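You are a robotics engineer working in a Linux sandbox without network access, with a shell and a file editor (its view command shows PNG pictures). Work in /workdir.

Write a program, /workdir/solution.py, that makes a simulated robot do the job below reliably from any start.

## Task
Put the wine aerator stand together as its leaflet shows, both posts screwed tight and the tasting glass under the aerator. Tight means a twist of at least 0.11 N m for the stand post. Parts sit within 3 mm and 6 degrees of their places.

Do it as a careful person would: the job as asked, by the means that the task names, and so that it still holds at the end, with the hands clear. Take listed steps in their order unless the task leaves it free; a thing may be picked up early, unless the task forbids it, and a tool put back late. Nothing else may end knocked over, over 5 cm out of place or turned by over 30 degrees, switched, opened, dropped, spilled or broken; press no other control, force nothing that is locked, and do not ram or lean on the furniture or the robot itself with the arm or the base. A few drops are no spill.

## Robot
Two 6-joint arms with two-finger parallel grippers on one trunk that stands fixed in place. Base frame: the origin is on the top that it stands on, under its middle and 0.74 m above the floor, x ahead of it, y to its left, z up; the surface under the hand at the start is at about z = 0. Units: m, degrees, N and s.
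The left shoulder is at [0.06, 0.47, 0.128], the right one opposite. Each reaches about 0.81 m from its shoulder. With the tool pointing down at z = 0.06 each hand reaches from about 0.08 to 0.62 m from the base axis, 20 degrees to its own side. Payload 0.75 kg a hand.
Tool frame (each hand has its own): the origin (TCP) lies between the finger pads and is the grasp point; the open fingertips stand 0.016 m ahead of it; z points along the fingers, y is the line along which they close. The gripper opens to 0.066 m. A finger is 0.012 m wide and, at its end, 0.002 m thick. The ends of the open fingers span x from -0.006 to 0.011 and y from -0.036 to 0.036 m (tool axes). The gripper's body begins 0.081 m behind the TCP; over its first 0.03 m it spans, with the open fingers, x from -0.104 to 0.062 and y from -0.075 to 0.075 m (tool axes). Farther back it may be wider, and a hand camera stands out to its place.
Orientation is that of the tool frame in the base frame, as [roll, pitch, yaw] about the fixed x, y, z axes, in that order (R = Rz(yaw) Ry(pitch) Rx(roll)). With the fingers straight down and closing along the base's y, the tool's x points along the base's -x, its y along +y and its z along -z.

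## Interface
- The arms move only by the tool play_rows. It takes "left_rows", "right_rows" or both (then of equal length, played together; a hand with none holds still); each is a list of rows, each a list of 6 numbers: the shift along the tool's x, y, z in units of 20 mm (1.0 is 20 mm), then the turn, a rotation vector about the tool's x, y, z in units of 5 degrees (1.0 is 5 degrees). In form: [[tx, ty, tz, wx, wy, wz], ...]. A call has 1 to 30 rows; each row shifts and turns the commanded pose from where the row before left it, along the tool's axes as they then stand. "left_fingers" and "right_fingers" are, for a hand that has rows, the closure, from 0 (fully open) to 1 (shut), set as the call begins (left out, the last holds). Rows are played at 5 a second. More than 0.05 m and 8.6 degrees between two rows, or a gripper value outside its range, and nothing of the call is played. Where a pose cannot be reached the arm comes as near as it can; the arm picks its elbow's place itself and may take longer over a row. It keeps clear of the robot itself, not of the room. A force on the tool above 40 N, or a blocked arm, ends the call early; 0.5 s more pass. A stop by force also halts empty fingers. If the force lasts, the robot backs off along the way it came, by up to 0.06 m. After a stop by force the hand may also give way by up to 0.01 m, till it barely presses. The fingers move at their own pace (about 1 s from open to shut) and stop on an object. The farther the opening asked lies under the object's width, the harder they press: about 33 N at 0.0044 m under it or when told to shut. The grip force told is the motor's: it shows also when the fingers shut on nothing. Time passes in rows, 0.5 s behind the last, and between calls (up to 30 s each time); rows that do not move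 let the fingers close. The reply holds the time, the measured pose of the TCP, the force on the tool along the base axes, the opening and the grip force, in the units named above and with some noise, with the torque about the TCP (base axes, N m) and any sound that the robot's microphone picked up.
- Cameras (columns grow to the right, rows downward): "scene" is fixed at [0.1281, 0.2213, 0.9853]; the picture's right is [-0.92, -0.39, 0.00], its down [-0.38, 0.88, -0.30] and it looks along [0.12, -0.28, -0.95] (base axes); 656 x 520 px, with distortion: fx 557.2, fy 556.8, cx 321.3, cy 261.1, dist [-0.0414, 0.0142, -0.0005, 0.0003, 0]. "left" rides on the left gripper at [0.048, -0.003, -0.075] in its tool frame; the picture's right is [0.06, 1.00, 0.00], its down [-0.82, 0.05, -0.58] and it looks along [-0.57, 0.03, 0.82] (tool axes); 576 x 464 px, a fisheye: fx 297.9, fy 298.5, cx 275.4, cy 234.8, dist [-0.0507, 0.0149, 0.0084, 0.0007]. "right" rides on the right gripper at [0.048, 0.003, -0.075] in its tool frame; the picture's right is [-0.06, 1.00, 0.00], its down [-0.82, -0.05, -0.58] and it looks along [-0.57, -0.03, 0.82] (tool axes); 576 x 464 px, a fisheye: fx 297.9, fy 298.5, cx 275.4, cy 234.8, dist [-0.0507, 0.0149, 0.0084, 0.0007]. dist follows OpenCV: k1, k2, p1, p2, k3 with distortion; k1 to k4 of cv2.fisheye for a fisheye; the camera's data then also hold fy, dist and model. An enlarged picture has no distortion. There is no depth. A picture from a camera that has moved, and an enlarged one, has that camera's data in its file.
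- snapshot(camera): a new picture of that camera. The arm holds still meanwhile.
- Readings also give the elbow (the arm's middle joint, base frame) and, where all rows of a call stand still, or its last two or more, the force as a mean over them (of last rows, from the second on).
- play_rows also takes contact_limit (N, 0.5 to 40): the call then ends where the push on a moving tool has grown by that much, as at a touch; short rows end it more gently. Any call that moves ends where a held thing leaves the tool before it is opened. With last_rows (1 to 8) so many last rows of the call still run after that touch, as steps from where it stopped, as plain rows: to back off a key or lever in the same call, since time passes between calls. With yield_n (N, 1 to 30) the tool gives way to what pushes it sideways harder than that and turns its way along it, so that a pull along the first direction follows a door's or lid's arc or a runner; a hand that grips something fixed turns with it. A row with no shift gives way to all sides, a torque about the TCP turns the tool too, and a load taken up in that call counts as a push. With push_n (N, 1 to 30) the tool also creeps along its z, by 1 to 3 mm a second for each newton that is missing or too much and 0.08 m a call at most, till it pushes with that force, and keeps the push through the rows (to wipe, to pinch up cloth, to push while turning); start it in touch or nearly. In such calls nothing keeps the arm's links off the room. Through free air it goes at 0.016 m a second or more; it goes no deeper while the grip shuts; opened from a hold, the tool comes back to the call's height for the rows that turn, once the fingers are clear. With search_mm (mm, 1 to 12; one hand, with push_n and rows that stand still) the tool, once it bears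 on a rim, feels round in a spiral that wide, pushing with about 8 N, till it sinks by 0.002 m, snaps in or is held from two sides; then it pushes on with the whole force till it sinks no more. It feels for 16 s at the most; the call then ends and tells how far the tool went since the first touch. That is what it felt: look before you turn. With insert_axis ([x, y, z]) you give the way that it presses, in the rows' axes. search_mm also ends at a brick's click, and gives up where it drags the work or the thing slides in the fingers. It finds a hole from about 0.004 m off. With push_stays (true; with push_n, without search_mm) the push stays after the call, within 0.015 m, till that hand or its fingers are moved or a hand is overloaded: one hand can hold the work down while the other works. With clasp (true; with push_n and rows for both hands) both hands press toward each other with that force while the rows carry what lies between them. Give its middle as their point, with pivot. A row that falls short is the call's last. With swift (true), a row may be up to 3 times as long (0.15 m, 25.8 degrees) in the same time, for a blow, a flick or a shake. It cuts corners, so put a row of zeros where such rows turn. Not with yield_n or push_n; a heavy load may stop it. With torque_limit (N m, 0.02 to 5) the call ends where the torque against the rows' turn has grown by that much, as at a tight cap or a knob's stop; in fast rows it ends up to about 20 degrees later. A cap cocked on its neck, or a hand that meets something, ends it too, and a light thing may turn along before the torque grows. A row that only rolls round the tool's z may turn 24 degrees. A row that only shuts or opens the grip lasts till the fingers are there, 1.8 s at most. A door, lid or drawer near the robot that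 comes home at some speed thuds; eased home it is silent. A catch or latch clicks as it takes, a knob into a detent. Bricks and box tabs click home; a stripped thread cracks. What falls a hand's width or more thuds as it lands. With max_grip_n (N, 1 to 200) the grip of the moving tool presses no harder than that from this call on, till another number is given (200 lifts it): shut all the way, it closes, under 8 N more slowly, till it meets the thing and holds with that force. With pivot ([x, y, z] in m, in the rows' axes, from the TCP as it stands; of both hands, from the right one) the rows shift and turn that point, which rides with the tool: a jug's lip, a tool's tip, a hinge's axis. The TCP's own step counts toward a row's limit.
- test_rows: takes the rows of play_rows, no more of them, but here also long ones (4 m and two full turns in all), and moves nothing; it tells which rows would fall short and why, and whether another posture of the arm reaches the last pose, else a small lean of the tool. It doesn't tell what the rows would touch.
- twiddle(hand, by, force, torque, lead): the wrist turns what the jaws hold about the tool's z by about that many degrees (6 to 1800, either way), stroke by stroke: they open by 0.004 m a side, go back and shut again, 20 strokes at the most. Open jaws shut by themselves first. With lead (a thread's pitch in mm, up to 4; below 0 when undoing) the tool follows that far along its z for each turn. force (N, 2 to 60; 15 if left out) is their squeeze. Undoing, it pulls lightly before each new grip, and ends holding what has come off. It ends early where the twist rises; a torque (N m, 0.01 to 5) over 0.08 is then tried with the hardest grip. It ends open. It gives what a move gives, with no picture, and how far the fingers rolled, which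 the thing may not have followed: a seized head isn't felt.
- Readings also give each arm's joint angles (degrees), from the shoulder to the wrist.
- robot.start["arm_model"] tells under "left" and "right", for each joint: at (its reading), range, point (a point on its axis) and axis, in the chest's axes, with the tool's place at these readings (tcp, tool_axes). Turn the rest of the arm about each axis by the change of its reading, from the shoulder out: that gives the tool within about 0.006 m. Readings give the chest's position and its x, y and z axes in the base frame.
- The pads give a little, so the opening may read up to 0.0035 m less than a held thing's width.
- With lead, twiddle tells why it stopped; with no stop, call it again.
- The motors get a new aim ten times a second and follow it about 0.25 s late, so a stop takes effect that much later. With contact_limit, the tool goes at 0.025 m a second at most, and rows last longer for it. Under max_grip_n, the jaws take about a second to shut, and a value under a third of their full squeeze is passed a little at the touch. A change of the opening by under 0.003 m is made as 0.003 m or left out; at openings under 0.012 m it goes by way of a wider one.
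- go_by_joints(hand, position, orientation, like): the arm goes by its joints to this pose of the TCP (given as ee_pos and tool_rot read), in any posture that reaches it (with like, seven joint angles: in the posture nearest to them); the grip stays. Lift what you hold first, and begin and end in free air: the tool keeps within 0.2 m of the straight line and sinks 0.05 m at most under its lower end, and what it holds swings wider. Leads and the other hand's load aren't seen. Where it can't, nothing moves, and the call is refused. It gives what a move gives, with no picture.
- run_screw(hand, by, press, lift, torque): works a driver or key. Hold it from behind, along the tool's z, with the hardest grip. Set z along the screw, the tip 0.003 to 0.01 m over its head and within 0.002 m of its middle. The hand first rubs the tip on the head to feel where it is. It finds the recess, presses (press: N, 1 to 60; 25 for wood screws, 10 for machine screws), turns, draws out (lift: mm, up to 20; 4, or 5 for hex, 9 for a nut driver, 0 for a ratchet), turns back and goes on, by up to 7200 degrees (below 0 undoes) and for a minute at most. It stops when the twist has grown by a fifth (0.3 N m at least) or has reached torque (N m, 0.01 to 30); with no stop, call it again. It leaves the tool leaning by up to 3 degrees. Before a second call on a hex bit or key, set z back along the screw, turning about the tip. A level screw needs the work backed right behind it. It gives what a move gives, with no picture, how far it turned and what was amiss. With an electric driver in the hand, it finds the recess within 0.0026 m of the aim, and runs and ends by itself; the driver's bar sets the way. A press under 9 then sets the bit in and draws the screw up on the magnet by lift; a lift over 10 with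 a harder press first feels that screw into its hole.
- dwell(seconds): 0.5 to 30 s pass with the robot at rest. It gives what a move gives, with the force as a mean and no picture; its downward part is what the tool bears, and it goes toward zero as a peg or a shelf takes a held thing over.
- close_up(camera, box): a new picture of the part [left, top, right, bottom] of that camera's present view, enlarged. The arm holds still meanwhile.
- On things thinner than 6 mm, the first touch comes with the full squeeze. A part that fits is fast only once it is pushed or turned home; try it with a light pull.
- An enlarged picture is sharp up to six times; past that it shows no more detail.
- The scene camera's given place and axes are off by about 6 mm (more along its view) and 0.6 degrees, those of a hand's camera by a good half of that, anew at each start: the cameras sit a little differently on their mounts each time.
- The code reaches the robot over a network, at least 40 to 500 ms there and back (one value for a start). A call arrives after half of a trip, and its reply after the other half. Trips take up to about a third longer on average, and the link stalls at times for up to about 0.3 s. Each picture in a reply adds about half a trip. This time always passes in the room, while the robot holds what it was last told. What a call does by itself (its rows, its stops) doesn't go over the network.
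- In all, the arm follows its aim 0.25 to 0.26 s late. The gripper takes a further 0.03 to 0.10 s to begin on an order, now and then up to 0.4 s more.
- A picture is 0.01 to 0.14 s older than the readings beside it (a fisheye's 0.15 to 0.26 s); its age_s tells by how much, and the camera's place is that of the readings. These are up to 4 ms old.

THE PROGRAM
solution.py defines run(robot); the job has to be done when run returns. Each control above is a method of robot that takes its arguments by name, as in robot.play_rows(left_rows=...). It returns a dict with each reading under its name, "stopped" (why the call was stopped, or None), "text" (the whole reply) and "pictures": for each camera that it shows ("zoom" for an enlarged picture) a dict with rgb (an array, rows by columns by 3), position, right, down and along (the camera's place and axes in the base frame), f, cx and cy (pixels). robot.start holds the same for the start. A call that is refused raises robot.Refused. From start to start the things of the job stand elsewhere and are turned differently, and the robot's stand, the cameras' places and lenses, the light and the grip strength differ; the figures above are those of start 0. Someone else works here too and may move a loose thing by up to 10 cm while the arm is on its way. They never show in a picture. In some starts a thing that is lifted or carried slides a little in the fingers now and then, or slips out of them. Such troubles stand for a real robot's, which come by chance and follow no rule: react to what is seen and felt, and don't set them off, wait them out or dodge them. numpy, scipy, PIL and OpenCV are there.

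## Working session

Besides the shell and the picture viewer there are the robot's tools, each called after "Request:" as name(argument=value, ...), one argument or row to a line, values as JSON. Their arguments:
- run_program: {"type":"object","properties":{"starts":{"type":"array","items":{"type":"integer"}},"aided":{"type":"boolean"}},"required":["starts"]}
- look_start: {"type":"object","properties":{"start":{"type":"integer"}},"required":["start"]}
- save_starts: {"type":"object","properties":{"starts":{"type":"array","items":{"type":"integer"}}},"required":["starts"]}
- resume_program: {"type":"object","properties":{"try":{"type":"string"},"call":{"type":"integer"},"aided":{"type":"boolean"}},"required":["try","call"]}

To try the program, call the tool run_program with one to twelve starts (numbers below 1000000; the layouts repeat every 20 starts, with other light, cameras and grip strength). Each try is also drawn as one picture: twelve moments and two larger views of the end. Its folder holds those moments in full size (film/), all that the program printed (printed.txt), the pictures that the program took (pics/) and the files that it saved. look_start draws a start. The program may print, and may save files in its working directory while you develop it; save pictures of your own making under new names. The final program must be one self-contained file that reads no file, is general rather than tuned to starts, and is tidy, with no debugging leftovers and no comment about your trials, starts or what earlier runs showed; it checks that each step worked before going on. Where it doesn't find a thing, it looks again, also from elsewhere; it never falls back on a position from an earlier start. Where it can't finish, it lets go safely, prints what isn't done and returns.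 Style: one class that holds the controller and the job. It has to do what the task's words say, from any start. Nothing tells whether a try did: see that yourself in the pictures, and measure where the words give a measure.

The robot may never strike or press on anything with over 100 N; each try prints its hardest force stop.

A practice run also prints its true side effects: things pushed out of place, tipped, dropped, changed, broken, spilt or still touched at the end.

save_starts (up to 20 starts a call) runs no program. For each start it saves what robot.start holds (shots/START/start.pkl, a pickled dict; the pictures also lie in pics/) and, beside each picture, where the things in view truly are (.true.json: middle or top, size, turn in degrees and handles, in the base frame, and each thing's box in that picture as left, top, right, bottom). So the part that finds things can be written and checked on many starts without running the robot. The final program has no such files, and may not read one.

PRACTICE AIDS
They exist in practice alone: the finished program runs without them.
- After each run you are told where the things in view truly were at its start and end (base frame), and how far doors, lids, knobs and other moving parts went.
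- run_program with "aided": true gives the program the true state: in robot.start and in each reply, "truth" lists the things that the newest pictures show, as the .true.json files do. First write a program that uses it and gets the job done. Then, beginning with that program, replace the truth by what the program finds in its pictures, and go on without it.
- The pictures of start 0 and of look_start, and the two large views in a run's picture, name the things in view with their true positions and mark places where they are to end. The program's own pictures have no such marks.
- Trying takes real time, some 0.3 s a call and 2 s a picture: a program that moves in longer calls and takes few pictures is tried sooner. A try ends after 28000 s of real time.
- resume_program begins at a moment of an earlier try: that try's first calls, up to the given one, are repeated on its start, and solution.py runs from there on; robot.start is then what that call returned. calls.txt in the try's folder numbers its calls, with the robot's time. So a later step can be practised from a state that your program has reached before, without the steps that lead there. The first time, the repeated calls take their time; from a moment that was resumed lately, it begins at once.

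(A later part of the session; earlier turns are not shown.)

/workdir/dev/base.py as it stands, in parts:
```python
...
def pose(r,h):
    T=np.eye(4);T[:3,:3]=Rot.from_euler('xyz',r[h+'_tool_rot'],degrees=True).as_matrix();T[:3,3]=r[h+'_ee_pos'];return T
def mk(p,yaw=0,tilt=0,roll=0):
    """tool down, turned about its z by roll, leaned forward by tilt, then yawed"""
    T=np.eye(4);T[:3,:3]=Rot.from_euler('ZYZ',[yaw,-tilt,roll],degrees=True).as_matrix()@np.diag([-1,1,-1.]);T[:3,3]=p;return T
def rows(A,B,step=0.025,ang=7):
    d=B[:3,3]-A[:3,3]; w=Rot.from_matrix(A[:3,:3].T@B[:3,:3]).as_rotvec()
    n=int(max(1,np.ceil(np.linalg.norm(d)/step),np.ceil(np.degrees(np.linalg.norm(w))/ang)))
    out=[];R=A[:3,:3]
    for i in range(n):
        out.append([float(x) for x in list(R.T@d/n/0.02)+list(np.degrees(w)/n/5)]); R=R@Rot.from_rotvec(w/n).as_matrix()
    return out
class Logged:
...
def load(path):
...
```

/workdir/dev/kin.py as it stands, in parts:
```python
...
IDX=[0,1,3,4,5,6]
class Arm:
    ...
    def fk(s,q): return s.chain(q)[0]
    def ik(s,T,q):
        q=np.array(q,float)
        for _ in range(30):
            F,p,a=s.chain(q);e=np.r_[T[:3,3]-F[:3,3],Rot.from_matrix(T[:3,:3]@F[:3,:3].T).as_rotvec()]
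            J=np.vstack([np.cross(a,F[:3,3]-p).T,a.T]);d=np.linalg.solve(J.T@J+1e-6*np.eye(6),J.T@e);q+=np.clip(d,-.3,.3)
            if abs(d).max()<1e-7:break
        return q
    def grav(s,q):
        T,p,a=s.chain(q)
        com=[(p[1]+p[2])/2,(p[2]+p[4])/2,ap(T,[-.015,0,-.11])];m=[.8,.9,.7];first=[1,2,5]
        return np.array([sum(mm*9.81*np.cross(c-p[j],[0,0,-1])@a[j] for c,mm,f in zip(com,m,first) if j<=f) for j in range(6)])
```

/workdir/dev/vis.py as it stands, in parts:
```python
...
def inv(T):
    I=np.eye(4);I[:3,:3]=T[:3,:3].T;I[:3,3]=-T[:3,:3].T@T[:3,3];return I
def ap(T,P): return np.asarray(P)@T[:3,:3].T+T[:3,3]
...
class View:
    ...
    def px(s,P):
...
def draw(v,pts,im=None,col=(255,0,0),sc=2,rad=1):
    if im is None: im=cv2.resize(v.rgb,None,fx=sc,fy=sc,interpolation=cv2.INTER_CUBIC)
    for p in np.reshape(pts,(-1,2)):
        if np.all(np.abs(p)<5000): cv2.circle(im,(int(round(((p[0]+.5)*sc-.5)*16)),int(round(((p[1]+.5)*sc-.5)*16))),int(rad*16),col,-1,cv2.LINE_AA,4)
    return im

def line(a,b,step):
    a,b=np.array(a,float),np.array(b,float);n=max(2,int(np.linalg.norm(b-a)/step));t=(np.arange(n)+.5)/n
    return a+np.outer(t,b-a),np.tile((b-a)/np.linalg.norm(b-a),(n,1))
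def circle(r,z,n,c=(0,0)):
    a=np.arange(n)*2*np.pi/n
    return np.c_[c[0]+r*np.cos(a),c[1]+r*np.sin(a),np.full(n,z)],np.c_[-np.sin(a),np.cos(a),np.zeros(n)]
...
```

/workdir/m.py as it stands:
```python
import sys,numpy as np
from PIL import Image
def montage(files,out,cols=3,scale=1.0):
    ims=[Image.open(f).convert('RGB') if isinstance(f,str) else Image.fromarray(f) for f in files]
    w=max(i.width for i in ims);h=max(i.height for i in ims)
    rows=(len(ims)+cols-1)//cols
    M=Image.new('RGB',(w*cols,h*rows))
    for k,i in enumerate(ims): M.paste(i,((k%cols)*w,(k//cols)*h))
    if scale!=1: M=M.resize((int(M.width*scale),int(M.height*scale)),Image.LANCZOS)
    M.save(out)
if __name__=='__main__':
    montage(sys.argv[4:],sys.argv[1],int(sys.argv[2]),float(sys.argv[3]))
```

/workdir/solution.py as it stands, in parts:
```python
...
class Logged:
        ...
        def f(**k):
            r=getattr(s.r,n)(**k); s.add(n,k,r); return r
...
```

View /workdir/v/a.png

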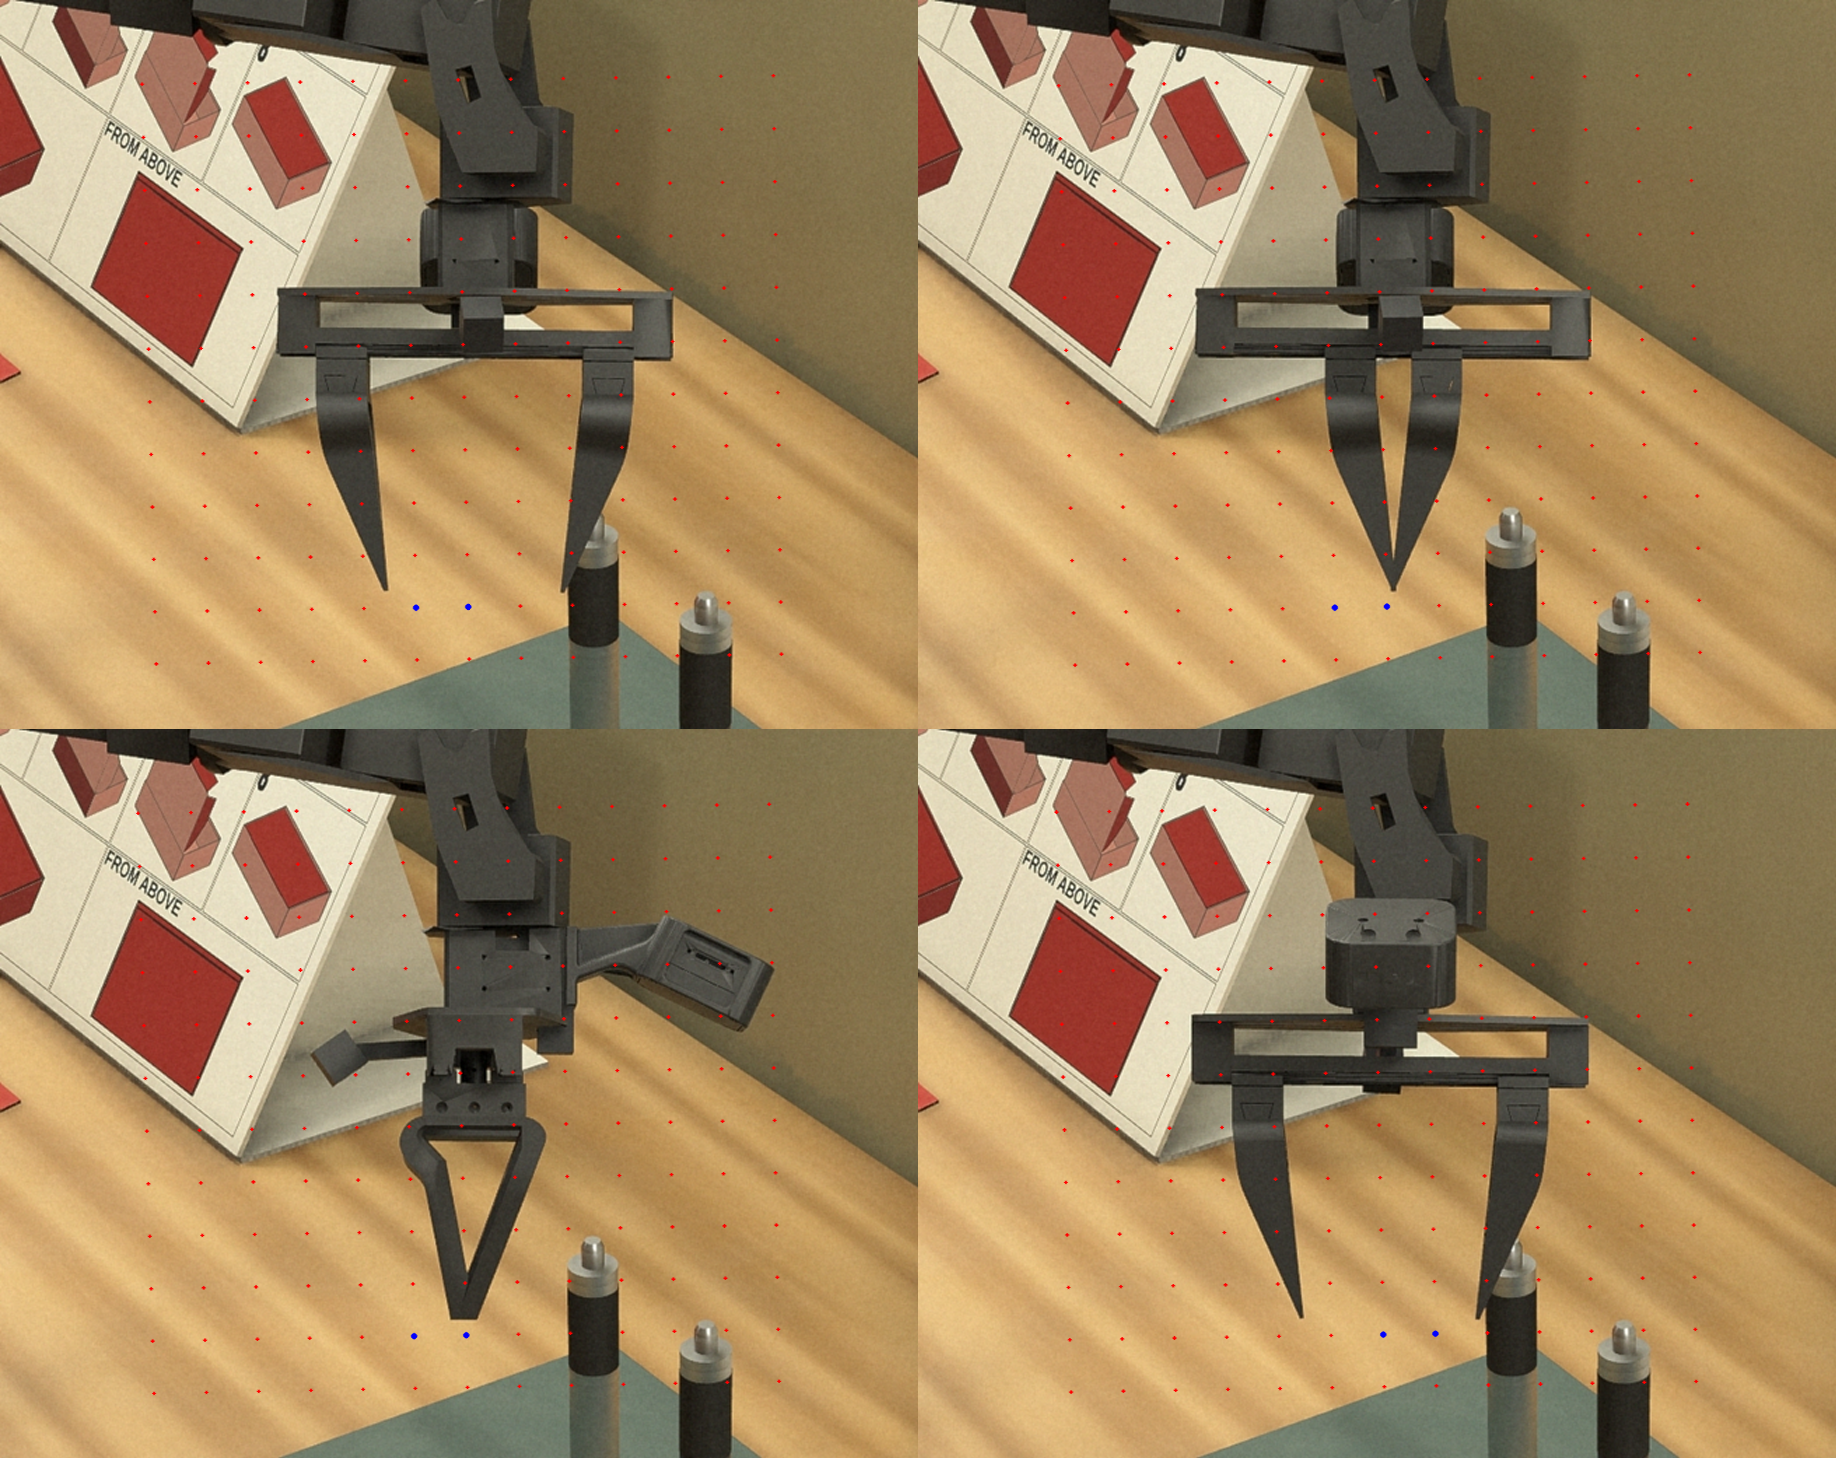

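```bash
cd /workdir; (cat dev/base.py dev/vis.py; grep -v '^from vis' dev/kin.py) > dev/all.py; cp dev/all.py solution.py; cat >> solution.py <<'E'
def run(robot):
    robot=Logged(robot)
    r=robot.start
    sc=View(r['pictures']['scene'])
    cmd={h:pose(r,h) for h in('left','right')}
    def go(h,T,hold=0,step=.025,**k):
        rr=rows(cmd[h],T,step)
        cmd[h]=T; robot.note=(h,T)
        return robot.play_rows(**{h+'_rows':(rr+[[0]*6]*hold)[:30]},**k)
    go('right',mk([0.35,-0.5,0.25]))
    h='left';A=Arm(r,h)
    for T in (mk([.31,.05,.13]),mk([.2,.25,.15],-40,25)):
        go(h,mk([T[0,3],T[1,3]+.03,.22]));r=go(h,T,3)
        q0=A.ik(T,np.radians(r[h+'_joint angles'])[IDX])
        sg=np.array([1,1,-1,1,1,1])
        for d in list(np.arange(1,11)*.25)+list(2.5-np.arange(1,21)*.25)+list(-2.5+np.arange(1,11)*.25)+[0,0,2,2,0,0,-2,-2,0,0]:
            robot.note=None
            r=go(h,A.fk(q0+np.radians(d)*sg),1)
    p=np.array([0.2,0.15,0.3])
    go(h,mk([.2,.25,.3]))
    for T in(mk(p,57,-60,0),mk(p,57,-90,0),mk(p,57,-120.7,0)):
        print(robot.test_rows(left_rows=rows(cmd[h],T))['text'])
        r=go(h,T,3)
    c=sc.px(ap(inv(sc.T),ap(pose(r,'left'),[-.02,0,-.09])))
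    robot.close_up(camera='scene',box=[int(c[0]-55),int(c[1]-44),int(c[0]+55),int(c[1]+44)])
E
```

```text
(no output)
```

Request:
run_program(
  starts=[9],
)

```text
start 9: the program ran to its end; ended at 120 s after 113 calls; force stops 0; side effects: none; picture: runs/007_start9/film.png
truly, at the start (base frame, m): steel drip dish middle [0.125, -0.046, 0.017], turned -47.0 degrees; stemless tasting glass middle [0.135, 0.233, 0.046], turned -79.0 degrees; oak bridge middle [0.379, -0.23, 0.026], turned -90.0 degrees; wine aerator middle [0.234, -0.17, 0.055], turned -90.0 degrees; sediment strainer middle [0.198, -0.266, 0.023], turned -29.0 degrees; stand post middle [0.364, 0.17, 0.084], turned -90.0 degrees; stand post middle [0.364, 0.255, 0.084], turned -90.0 degrees; slate stand base middle [0.274, 0.0, 0.024], turned -90.0 degrees; aerator stand work board middle [0.294, 0.0, 0.031], turned -90.0 degrees; aerator stand leaflet middle [0.583, -0.029, 0.133], turned -92.0 degrees
truly, at the end (base frame, m): steel drip dish middle [0.125, -0.046, 0.017], turned -47.0 degrees; stemless tasting glass middle [0.135, 0.233, 0.046], turned -79.0 degrees; oak bridge middle [0.379, -0.23, 0.026], turned -90.0 degrees; wine aerator middle [0.234, -0.17, 0.055], turned -90.0 degrees; sediment strainer middle [0.198, -0.266, 0.023], turned -29.0 degrees; stand post middle [0.364, 0.17, 0.084], turned -90.0 degrees; stand post middle [0.364, 0.255, 0.084], turned -90.0 degrees; slate stand base middle [0.274, 0.0, 0.024], turned -90.0 degrees; aerator stand work board middle [0.294, 0.0, 0.031], turned -90.0 degrees
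every row is in reach
every row is in reach
every row is in reach
```

```bash
cd /workdir; cat > dev/t6.py <<'E'
import sys; sys.path.insert(0,'/workdir/dev'); sys.path.insert(0,'/workdir')
from base import *
from kin import *
from m import montage
np.set_printoptions(precision=2,suppress=True,linewidth=170)
L=load('runs/007_start9/log.pkl');h='left';A=Arm(L[0][2],h)
Q=[];Cq=[]
for i,e in enumerate(L):
    if e[0]=='play_rows' and e[3][0]==h:
        r=e[2];q=A.ik(pose(r,h),np.radians(r[h+'_joint angles'])[IDX]);qc=A.ik(e[3][1],q);Q.append(np.degrees(q));Cq.append(np.degrees(qc))
    if e[0]=='close_up':
        v=View(e[2]['pictures']['zoom']);C=inv(v.T)@pose(r,h)
        g=np.array([[u,w,-.095] for u in np.arange(-.12,.081,.02) for w in np.arange(-.08,.081,.02)])
        im=draw(v,v.px(ap(C,g)),sc=1.4,rad=1.2);draw(v,v.px(ap(C,[[0,0,-.095],[.02,0,-.095]])),im,(0,0,255),sc=1.4,rad=2.5)
Q=np.array(Q);Cq=np.array(Cq)
pl=np.full((728,1000,3),255,np.uint8)
for k,(a,b) in enumerate(((1,52),(53,104))):
    for j in range(6):
        o=np.array([85+j*165,180+k*360]);x=Cq[a:b,j]-Cq[a,j];y=Q[a:b,j]-Cq[a:b,j]
        cv2.line(pl,(o[0]-75,o[1]),(o[0]+75,o[1]),(0,0,0));[cv2.line(pl,(o[0]-5,o[1]+t*50),(o[0]+5,o[1]+t*50),(0,0,0)) for t in range(-3,4)]
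        P=np.c_[o[0]+x*30,o[1]-y*100].astype(np.int32);cv2.polylines(pl,[P[:41]],False,(255,0,0));[cv2.circle(pl,tuple(map(int,p)),2,(0,0,255) if i>40 else (255,0,0),-1) for i,p in enumerate(P)]
    print(Q[a],A.grav(np.radians(Q[a])));print((Q-Cq)[b-11:b])
montage([im,pl],'v/a.png',2)
E
python3 dev/t6.py
```

```text
[59.   26.66 69.69 -0.07 82.68 58.76] [0.   7.11 3.43 0.09 0.06 0.  ]
[[-0.18 -0.64  0.59 -0.31 -0.01 -0.24]
 [-0.17 -0.61  0.6  -0.31 -0.06 -0.23]
 [-0.16 -0.58  0.52 -0.31 -0.01 -0.22]
 [-0.02 -0.56  0.52 -0.38  0.07 -0.41]
 [-0.02 -0.54  0.49 -0.38  0.08 -0.31]
 [ 0.06  0.76 -0.06 -0.03 -0.26  0.07]
 [ 0.07  0.73 -0.03 -0.03 -0.26  0.07]
 [ 0.01  0.72  0.06  0.07 -0.25  0.09]
 [ 0.    0.7   0.08  0.07 -0.25  0.09]
 [ 0.08 -0.42  0.47 -0.28  0.03 -0.19]
 [ 0.07 -0.42  0.46 -0.22 -0.06 -0.21]]
[ 65.42 -31.97 137.82 -13.62  51.69  32.17] [0.   1.45 3.58 0.15 0.3  0.  ]
[[-0.2  -0.9   1.01 -0.43 -0.49  0.02]
 [-0.13 -0.93  1.01 -0.53 -0.54  0.14]
 [-0.12 -0.91  0.99 -0.53 -0.52  0.15]
 [ 0.2  -1.07  1.04 -0.75 -0.16  0.56]
 [ 0.19 -1.04  1.02 -0.75 -0.17  0.54]
 [ 0.33 -0.47  0.2  -0.18 -0.22  0.27]
 [ 0.3  -0.5   0.26 -0.17 -0.25  0.25]
 [ 0.36 -0.57  0.08 -0.27 -0.09  0.49]
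 [ 0.44 -0.56  0.12 -0.43 -0.06  0.67]
 [ 0.06 -0.89  0.88 -0.75 -0.21  0.43]
 [ 0.06 -0.85  0.82 -0.74 -0.19  0.42]]
```

View /workdir/v/a.png

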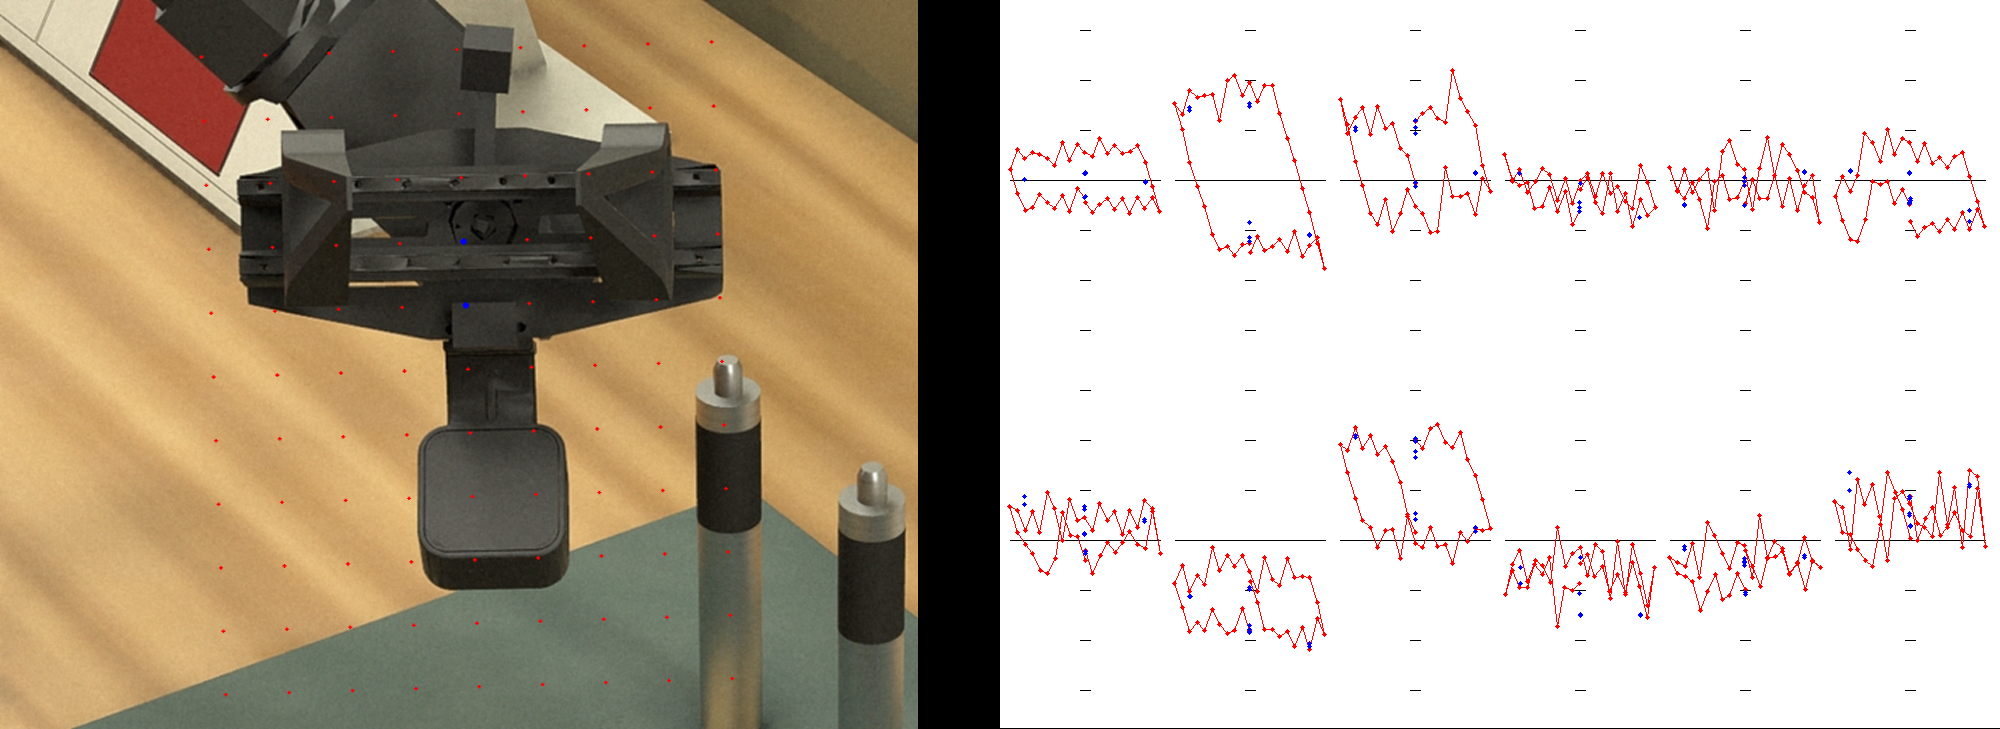

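View /workdir/v/b.png

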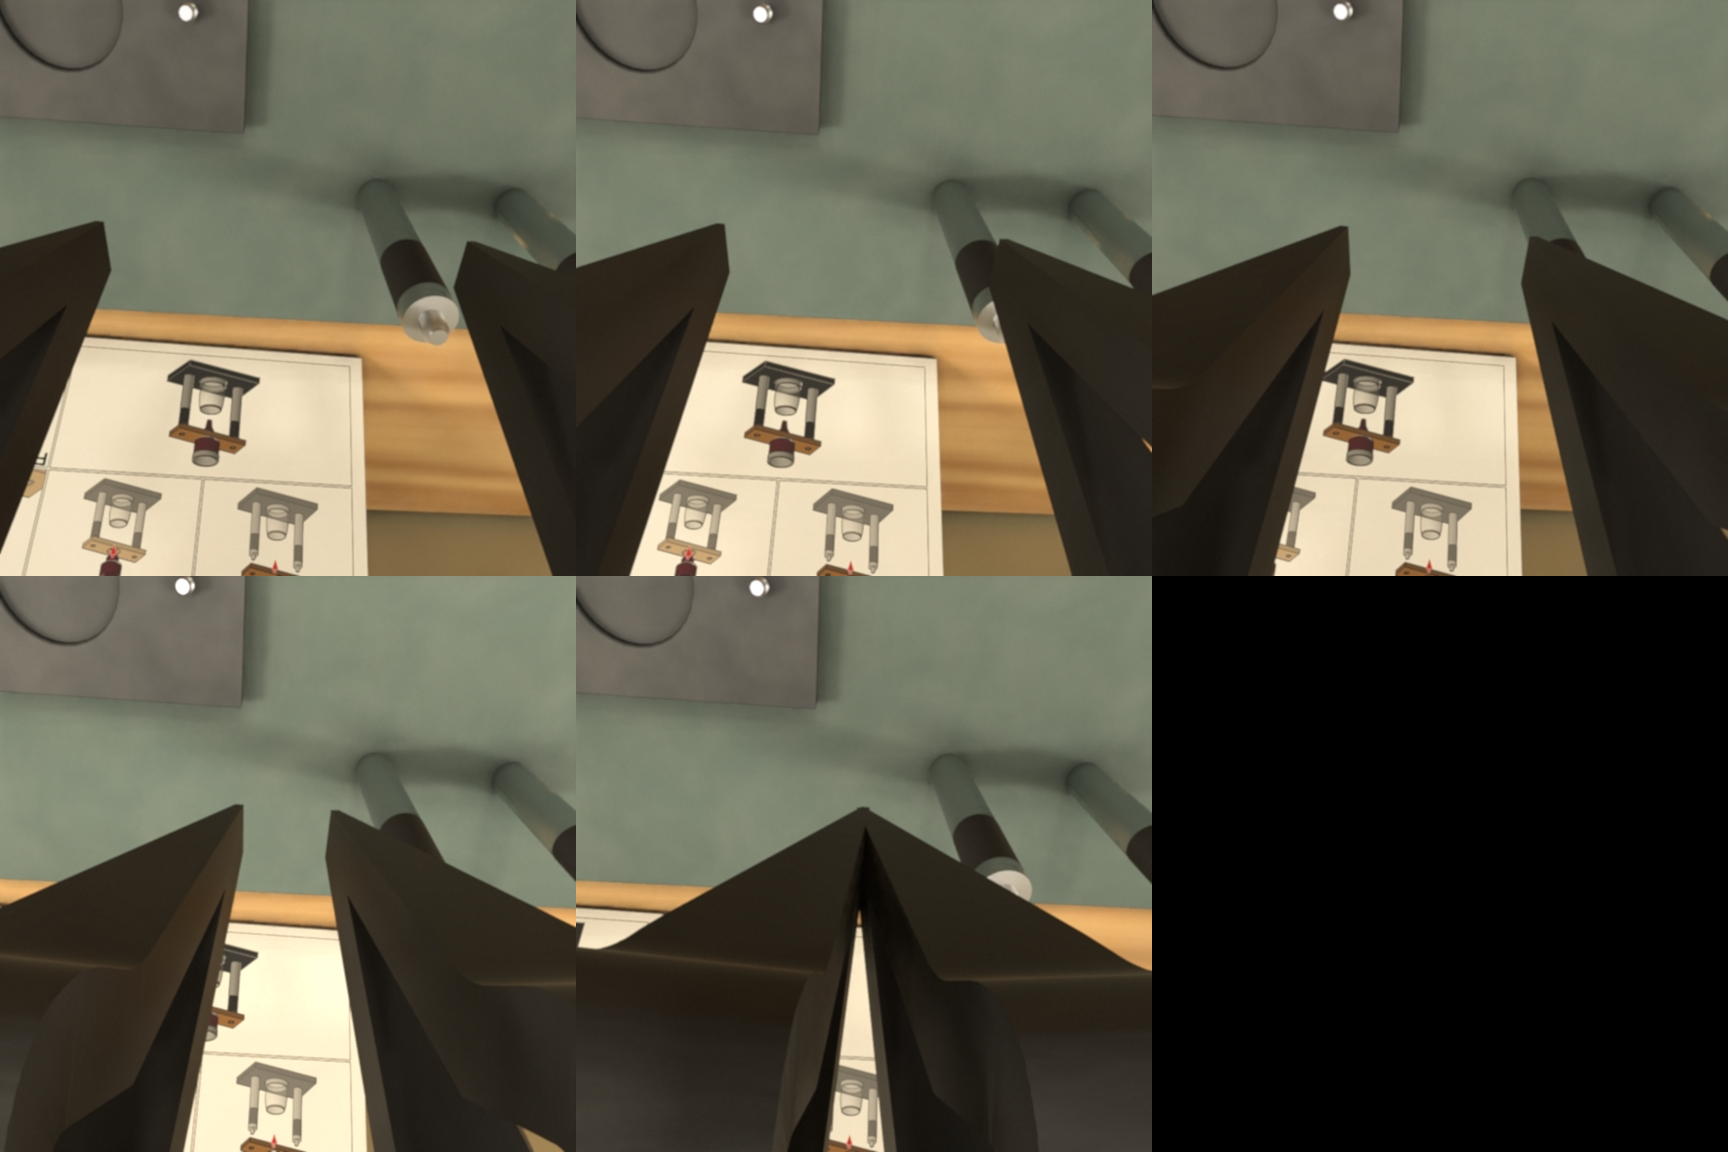

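```bash
cd /workdir; cp dev/all.py solution.py; cat >> solution.py <<'E'
def run(robot):
    robot=Logged(robot)
    r=robot.start
    sc=View(r['pictures']['scene'])
    for t in r['truth']:
        if t['name'].split()[-1] in('dish','glass','aerator','strainer') and t['tilt']>5:
            P=ap(inv(sc.T),t['centre']);c=sc.px(P);w=.065*sc.f[0]/P[2]
            robot.note=t
            robot.close_up(camera='scene',box=[int(c[0]-w*1.26),int(c[1]-w),int(c[0]+w*1.26),int(c[1]+w)])
E
```

```text
(no output)
```

Request:
run_program(
  starts=[0,1,8,11,16,17],
  aided=true,
)

```text
start 0: the program ran to its end; ended at 0 s after 1 calls; force stops 0; side effects: none; picture: runs/008_start0/film.png
truly, at the start (base frame, m): steel drip dish middle [0.23, 0.171, 0.018], turned -107.0 degrees; stemless tasting glass middle [0.191, 0.051, 0.046], turned 41.0 degrees; oak bridge middle [0.429, -0.23, 0.026], turned -90.0 degrees; wine aerator middle [0.275, -0.249, 0.03], turned -178.0 degrees; sediment strainer middle [0.204, -0.301, 0.023], turned 33.0 degrees; stand post middle [0.414, 0.17, 0.084], turned -90.0 degrees; stand post middle [0.414, 0.255, 0.084], turned -90.0 degrees; slate stand base middle [0.324, 0.0, 0.024], turned -90.0 degrees; aerator stand work board middle [0.344, 0.0, 0.031], turned -90.0 degrees; aerator stand leaflet middle [0.632, -0.013, 0.133], turned -90.0 degrees
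truly, at the end (base frame, m): steel drip dish middle [0.23, 0.171, 0.018], turned -107.0 degrees; stemless tasting glass middle [0.191, 0.051, 0.046], turned 41.0 degrees; oak bridge middle [0.429, -0.23, 0.026], turned -90.0 degrees; wine aerator middle [0.275, -0.249, 0.03], turned -178.0 degrees; sediment strainer middle [0.204, -0.301, 0.023], turned 33.0 degrees; stand post middle [0.414, 0.17, 0.084], turned -90.0 degrees; stand post middle [0.414, 0.255, 0.084], turned -90.0 degrees; slate stand base middle [0.324, 0.0, 0.024], turned -90.0 degrees; aerator stand work board middle [0.344, 0.0, 0.031], turned -90.0 degrees; aerator stand leaflet middle [0.632, -0.013, 0.133], turned -90.0 degrees

start 1: the program ran to its end; ended at 0 s after 1 calls; force stops 0; side effects: none; picture: runs/008_start1/film.png
truly, at the start (base frame, m): steel drip dish middle [0.184, 0.067, 0.018], turned -57.0 degrees; stemless tasting glass middle [0.12, 0.227, 0.028], turned 80.0 degrees; oak bridge middle [0.429, -0.23, 0.026], turned -90.0 degrees; wine aerator middle [0.213, -0.111, 0.053], turned 159.0 degrees; sediment strainer middle [0.252, -0.258, 0.023], turned 121.0 degrees; stand post middle [0.414, 0.17, 0.084], turned -90.0 degrees; stand post middle [0.414, 0.255, 0.084], turned -90.0 degrees; slate stand base middle [0.324, 0.0, 0.024], turned -90.0 degrees; aerator stand work board middle [0.344, 0.0, 0.031], turned -90.0 degrees; aerator stand leaflet middle [0.625, 0.054, 0.133], turned -90.0 degrees
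truly, at the end (base frame, m): steel drip dish middle [0.184, 0.067, 0.018], turned -57.0 degrees; stemless tasting glass middle [0.12, 0.227, 0.028], turned 80.0 degrees; oak bridge middle [0.429, -0.23, 0.026], turned -90.0 degrees; wine aerator middle [0.213, -0.111, 0.053], turned 159.0 degrees; sediment strainer middle [0.252, -0.258, 0.023], turned 121.0 degrees; stand post middle [0.414, 0.17, 0.084], turned -90.0 degrees; stand post middle [0.414, 0.255, 0.084], turned -90.0 degrees; slate stand base middle [0.324, 0.0, 0.024], turned -90.0 degrees; aerator stand work board middle [0.344, 0.0, 0.031], turned -90.0 degrees; aerator stand leaflet middle [0.625, 0.054, 0.133], turned -90.0 degrees

start 8: the program ran to its end; ended at 0 s after 1 calls; force stops 0; side effects: none; picture: runs/008_start8/film.png
truly, at the start (base frame, m): steel drip dish middle [0.177, 0.141, 0.018], turned -160.0 degrees; stemless tasting glass middle [0.185, 0.246, 0.046], turned 113.0 degrees; oak bridge middle [0.429, -0.23, 0.026], turned -90.0 degrees; wine aerator middle [0.188, -0.061, 0.053], turned 9.0 degrees; sediment strainer middle [0.197, -0.268, 0.023], turned 160.0 degrees; stand post middle [0.414, 0.17, 0.084], turned -90.0 degrees; stand post middle [0.414, 0.255, 0.084], turned -90.0 degrees; slate stand base middle [0.324, 0.0, 0.024], turned -90.0 degrees; aerator stand work board middle [0.344, 0.0, 0.031], turned -90.0 degrees; aerator stand leaflet middle [0.622, -0.033, 0.133], turned -90.0 degrees
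truly, at the end (base frame, m): steel drip dish middle [0.177, 0.141, 0.018], turned -160.0 degrees; stemless tasting glass middle [0.185, 0.246, 0.046], turned 113.0 degrees; oak bridge middle [0.429, -0.23, 0.026], turned -90.0 degrees; wine aerator middle [0.188, -0.061, 0.053], turned 9.0 degrees; sediment strainer middle [0.197, -0.268, 0.023], turned 160.0 degrees; stand post middle [0.414, 0.17, 0.084], turned -90.0 degrees; stand post middle [0.414, 0.255, 0.084], turned -90.0 degrees; slate stand base middle [0.324, 0.0, 0.024], turned -90.0 degrees; aerator stand work board middle [0.344, 0.0, 0.031], turned -90.0 degrees; aerator stand leaflet middle [0.622, -0.033, 0.133], turned -90.0 degrees

start 11: the program ran to its end; ended at 0 s after 1 calls; force stops 0; side effects: none; picture: runs/008_start11/film.png
truly, at the start (base frame, m): steel drip dish middle [0.225, 0.149, 0.018], turned 99.0 degrees; stemless tasting glass middle [0.217, -0.014, 0.046], turned -81.0 degrees; oak bridge middle [0.429, -0.23, 0.026], turned -90.0 degrees; wine aerator middle [0.191, -0.262, 0.053], turned 23.0 degrees; sediment strainer middle [0.171, -0.14, 0.021], turned -18.0 degrees; stand post middle [0.414, 0.17, 0.084], turned -90.0 degrees; stand post middle [0.414, 0.255, 0.084], turned -90.0 degrees; slate stand base middle [0.324, 0.0, 0.024], turned -90.0 degrees; aerator stand work board middle [0.344, 0.0, 0.031], turned -90.0 degrees; aerator stand leaflet middle [0.631, 0.001, 0.133], turned -88.0 degrees
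truly, at the end (base frame, m): steel drip dish middle [0.225, 0.149, 0.018], turned 99.0 degrees; stemless tasting glass middle [0.217, -0.014, 0.046], turned -81.0 degrees; oak bridge middle [0.429, -0.23, 0.026], turned -90.0 degrees; wine aerator middle [0.191, -0.262, 0.053], turned 23.0 degrees; sediment strainer middle [0.171, -0.14, 0.021], turned -18.0 degrees; stand post middle [0.414, 0.17, 0.084], turned -90.0 degrees; stand post middle [0.414, 0.255, 0.084], turned -90.0 degrees; slate stand base middle [0.324, 0.0, 0.024], turned -90.0 degrees; aerator stand work board middle [0.344, 0.0, 0.031], turned -90.0 degrees; aerator stand leaflet middle [0.631, 0.001, 0.133], turned -88.0 degrees

start 16: the program ran to its end; ended at 0 s after 1 calls; force stops 0; side effects: none; picture: runs/008_start16/film.png
truly, at the start (base frame, m): steel drip dish middle [0.184, 0.183, 0.018], turned 177.0 degrees; stemless tasting glass middle [0.087, 0.035, 0.027], turned 89.0 degrees; oak bridge middle [0.379, -0.23, 0.026], turned -90.0 degrees; wine aerator middle [0.142, -0.117, 0.053], turned -38.0 degrees; sediment strainer middle [0.187, -0.259, 0.023], turned -90.0 degrees; stand post middle [0.364, 0.17, 0.084], turned -90.0 degrees; stand post middle [0.364, 0.255, 0.084], turned -90.0 degrees; slate stand base middle [0.274, 0.0, 0.024], turned -90.0 degrees; aerator stand work board middle [0.294, 0.0, 0.031], turned -90.0 degrees; aerator stand leaflet middle [0.582, -0.016, 0.133], turned -92.0 degrees
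truly, at the end (base frame, m): steel drip dish middle [0.184, 0.183, 0.018], turned 177.0 degrees; stemless tasting glass middle [0.087, 0.035, 0.027], turned 89.0 degrees; oak bridge middle [0.379, -0.23, 0.026], turned -90.0 degrees; wine aerator middle [0.142, -0.117, 0.053], turned -38.0 degrees; sediment strainer middle [0.187, -0.259, 0.023], turned -90.0 degrees; stand post middle [0.364, 0.17, 0.084], turned -90.0 degrees; stand post middle [0.364, 0.255, 0.084], turned -90.0 degrees; slate stand base middle [0.274, 0.0, 0.024], turned -90.0 degrees; aerator stand work board middle [0.294, 0.0, 0.031], turned -90.0 degrees; aerator stand leaflet middle [0.582, -0.016, 0.133], turned -92.0 degrees

start 17: the program ran to its end; ended at 0 s after 1 calls; force stops 0; side effects: none; picture: runs/008_start17/film.png
truly, at the start (base frame, m): steel drip dish middle [0.181, -0.062, 0.018], turned -15.0 degrees; stemless tasting glass middle [0.235, 0.278, 0.046], turned -101.0 degrees; oak bridge middle [0.429, -0.23, 0.026], turned -90.0 degrees; wine aerator middle [0.209, -0.148, 0.03], turned -88.0 degrees; sediment strainer middle [0.261, -0.273, 0.023], turned 111.0 degrees; stand post middle [0.414, 0.17, 0.084], turned -90.0 degrees; stand post middle [0.414, 0.255, 0.084], turned -90.0 degrees; slate stand base middle [0.324, 0.0, 0.024], turned -90.0 degrees; aerator stand work board middle [0.344, 0.0, 0.031], turned -90.0 degrees; aerator stand leaflet middle [0.635, -0.019, 0.133], turned -90.0 degrees
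truly, at the end (base frame, m): steel drip dish middle [0.181, -0.062, 0.018], turned -15.0 degrees; stemless tasting glass middle [0.235, 0.278, 0.046], turned -101.0 degrees; oak bridge middle [0.429, -0.23, 0.026], turned -90.0 degrees; wine aerator middle [0.209, -0.148, 0.03], turned -88.0 degrees; sediment strainer middle [0.261, -0.273, 0.023], turned 111.0 degrees; stand post middle [0.414, 0.17, 0.084], turned -90.0 degrees; stand post middle [0.414, 0.255, 0.084], turned -90.0 degrees; slate stand base middle [0.324, 0.0, 0.024], turned -90.0 degrees; aerator stand work board middle [0.344, 0.0, 0.031], turned -90.0 degrees; aerator stand leaflet middle [0.635, -0.019, 0.133], turned -90.0 degrees
```

```bash
cd /workdir; python3 m.py v/a.png 3 1 runs/008_start*/pics/*zoom.png; ls runs/008_start*/pics/*zoom.png
```

```text
runs/008_start0/pics/001_zoom.png
runs/008_start1/pics/001_zoom.png
runs/008_start11/pics/001_zoom.png
runs/008_start16/pics/001_zoom.png
runs/008_start17/pics/001_zoom.png
runs/008_start8/pics/001_zoom.png
```

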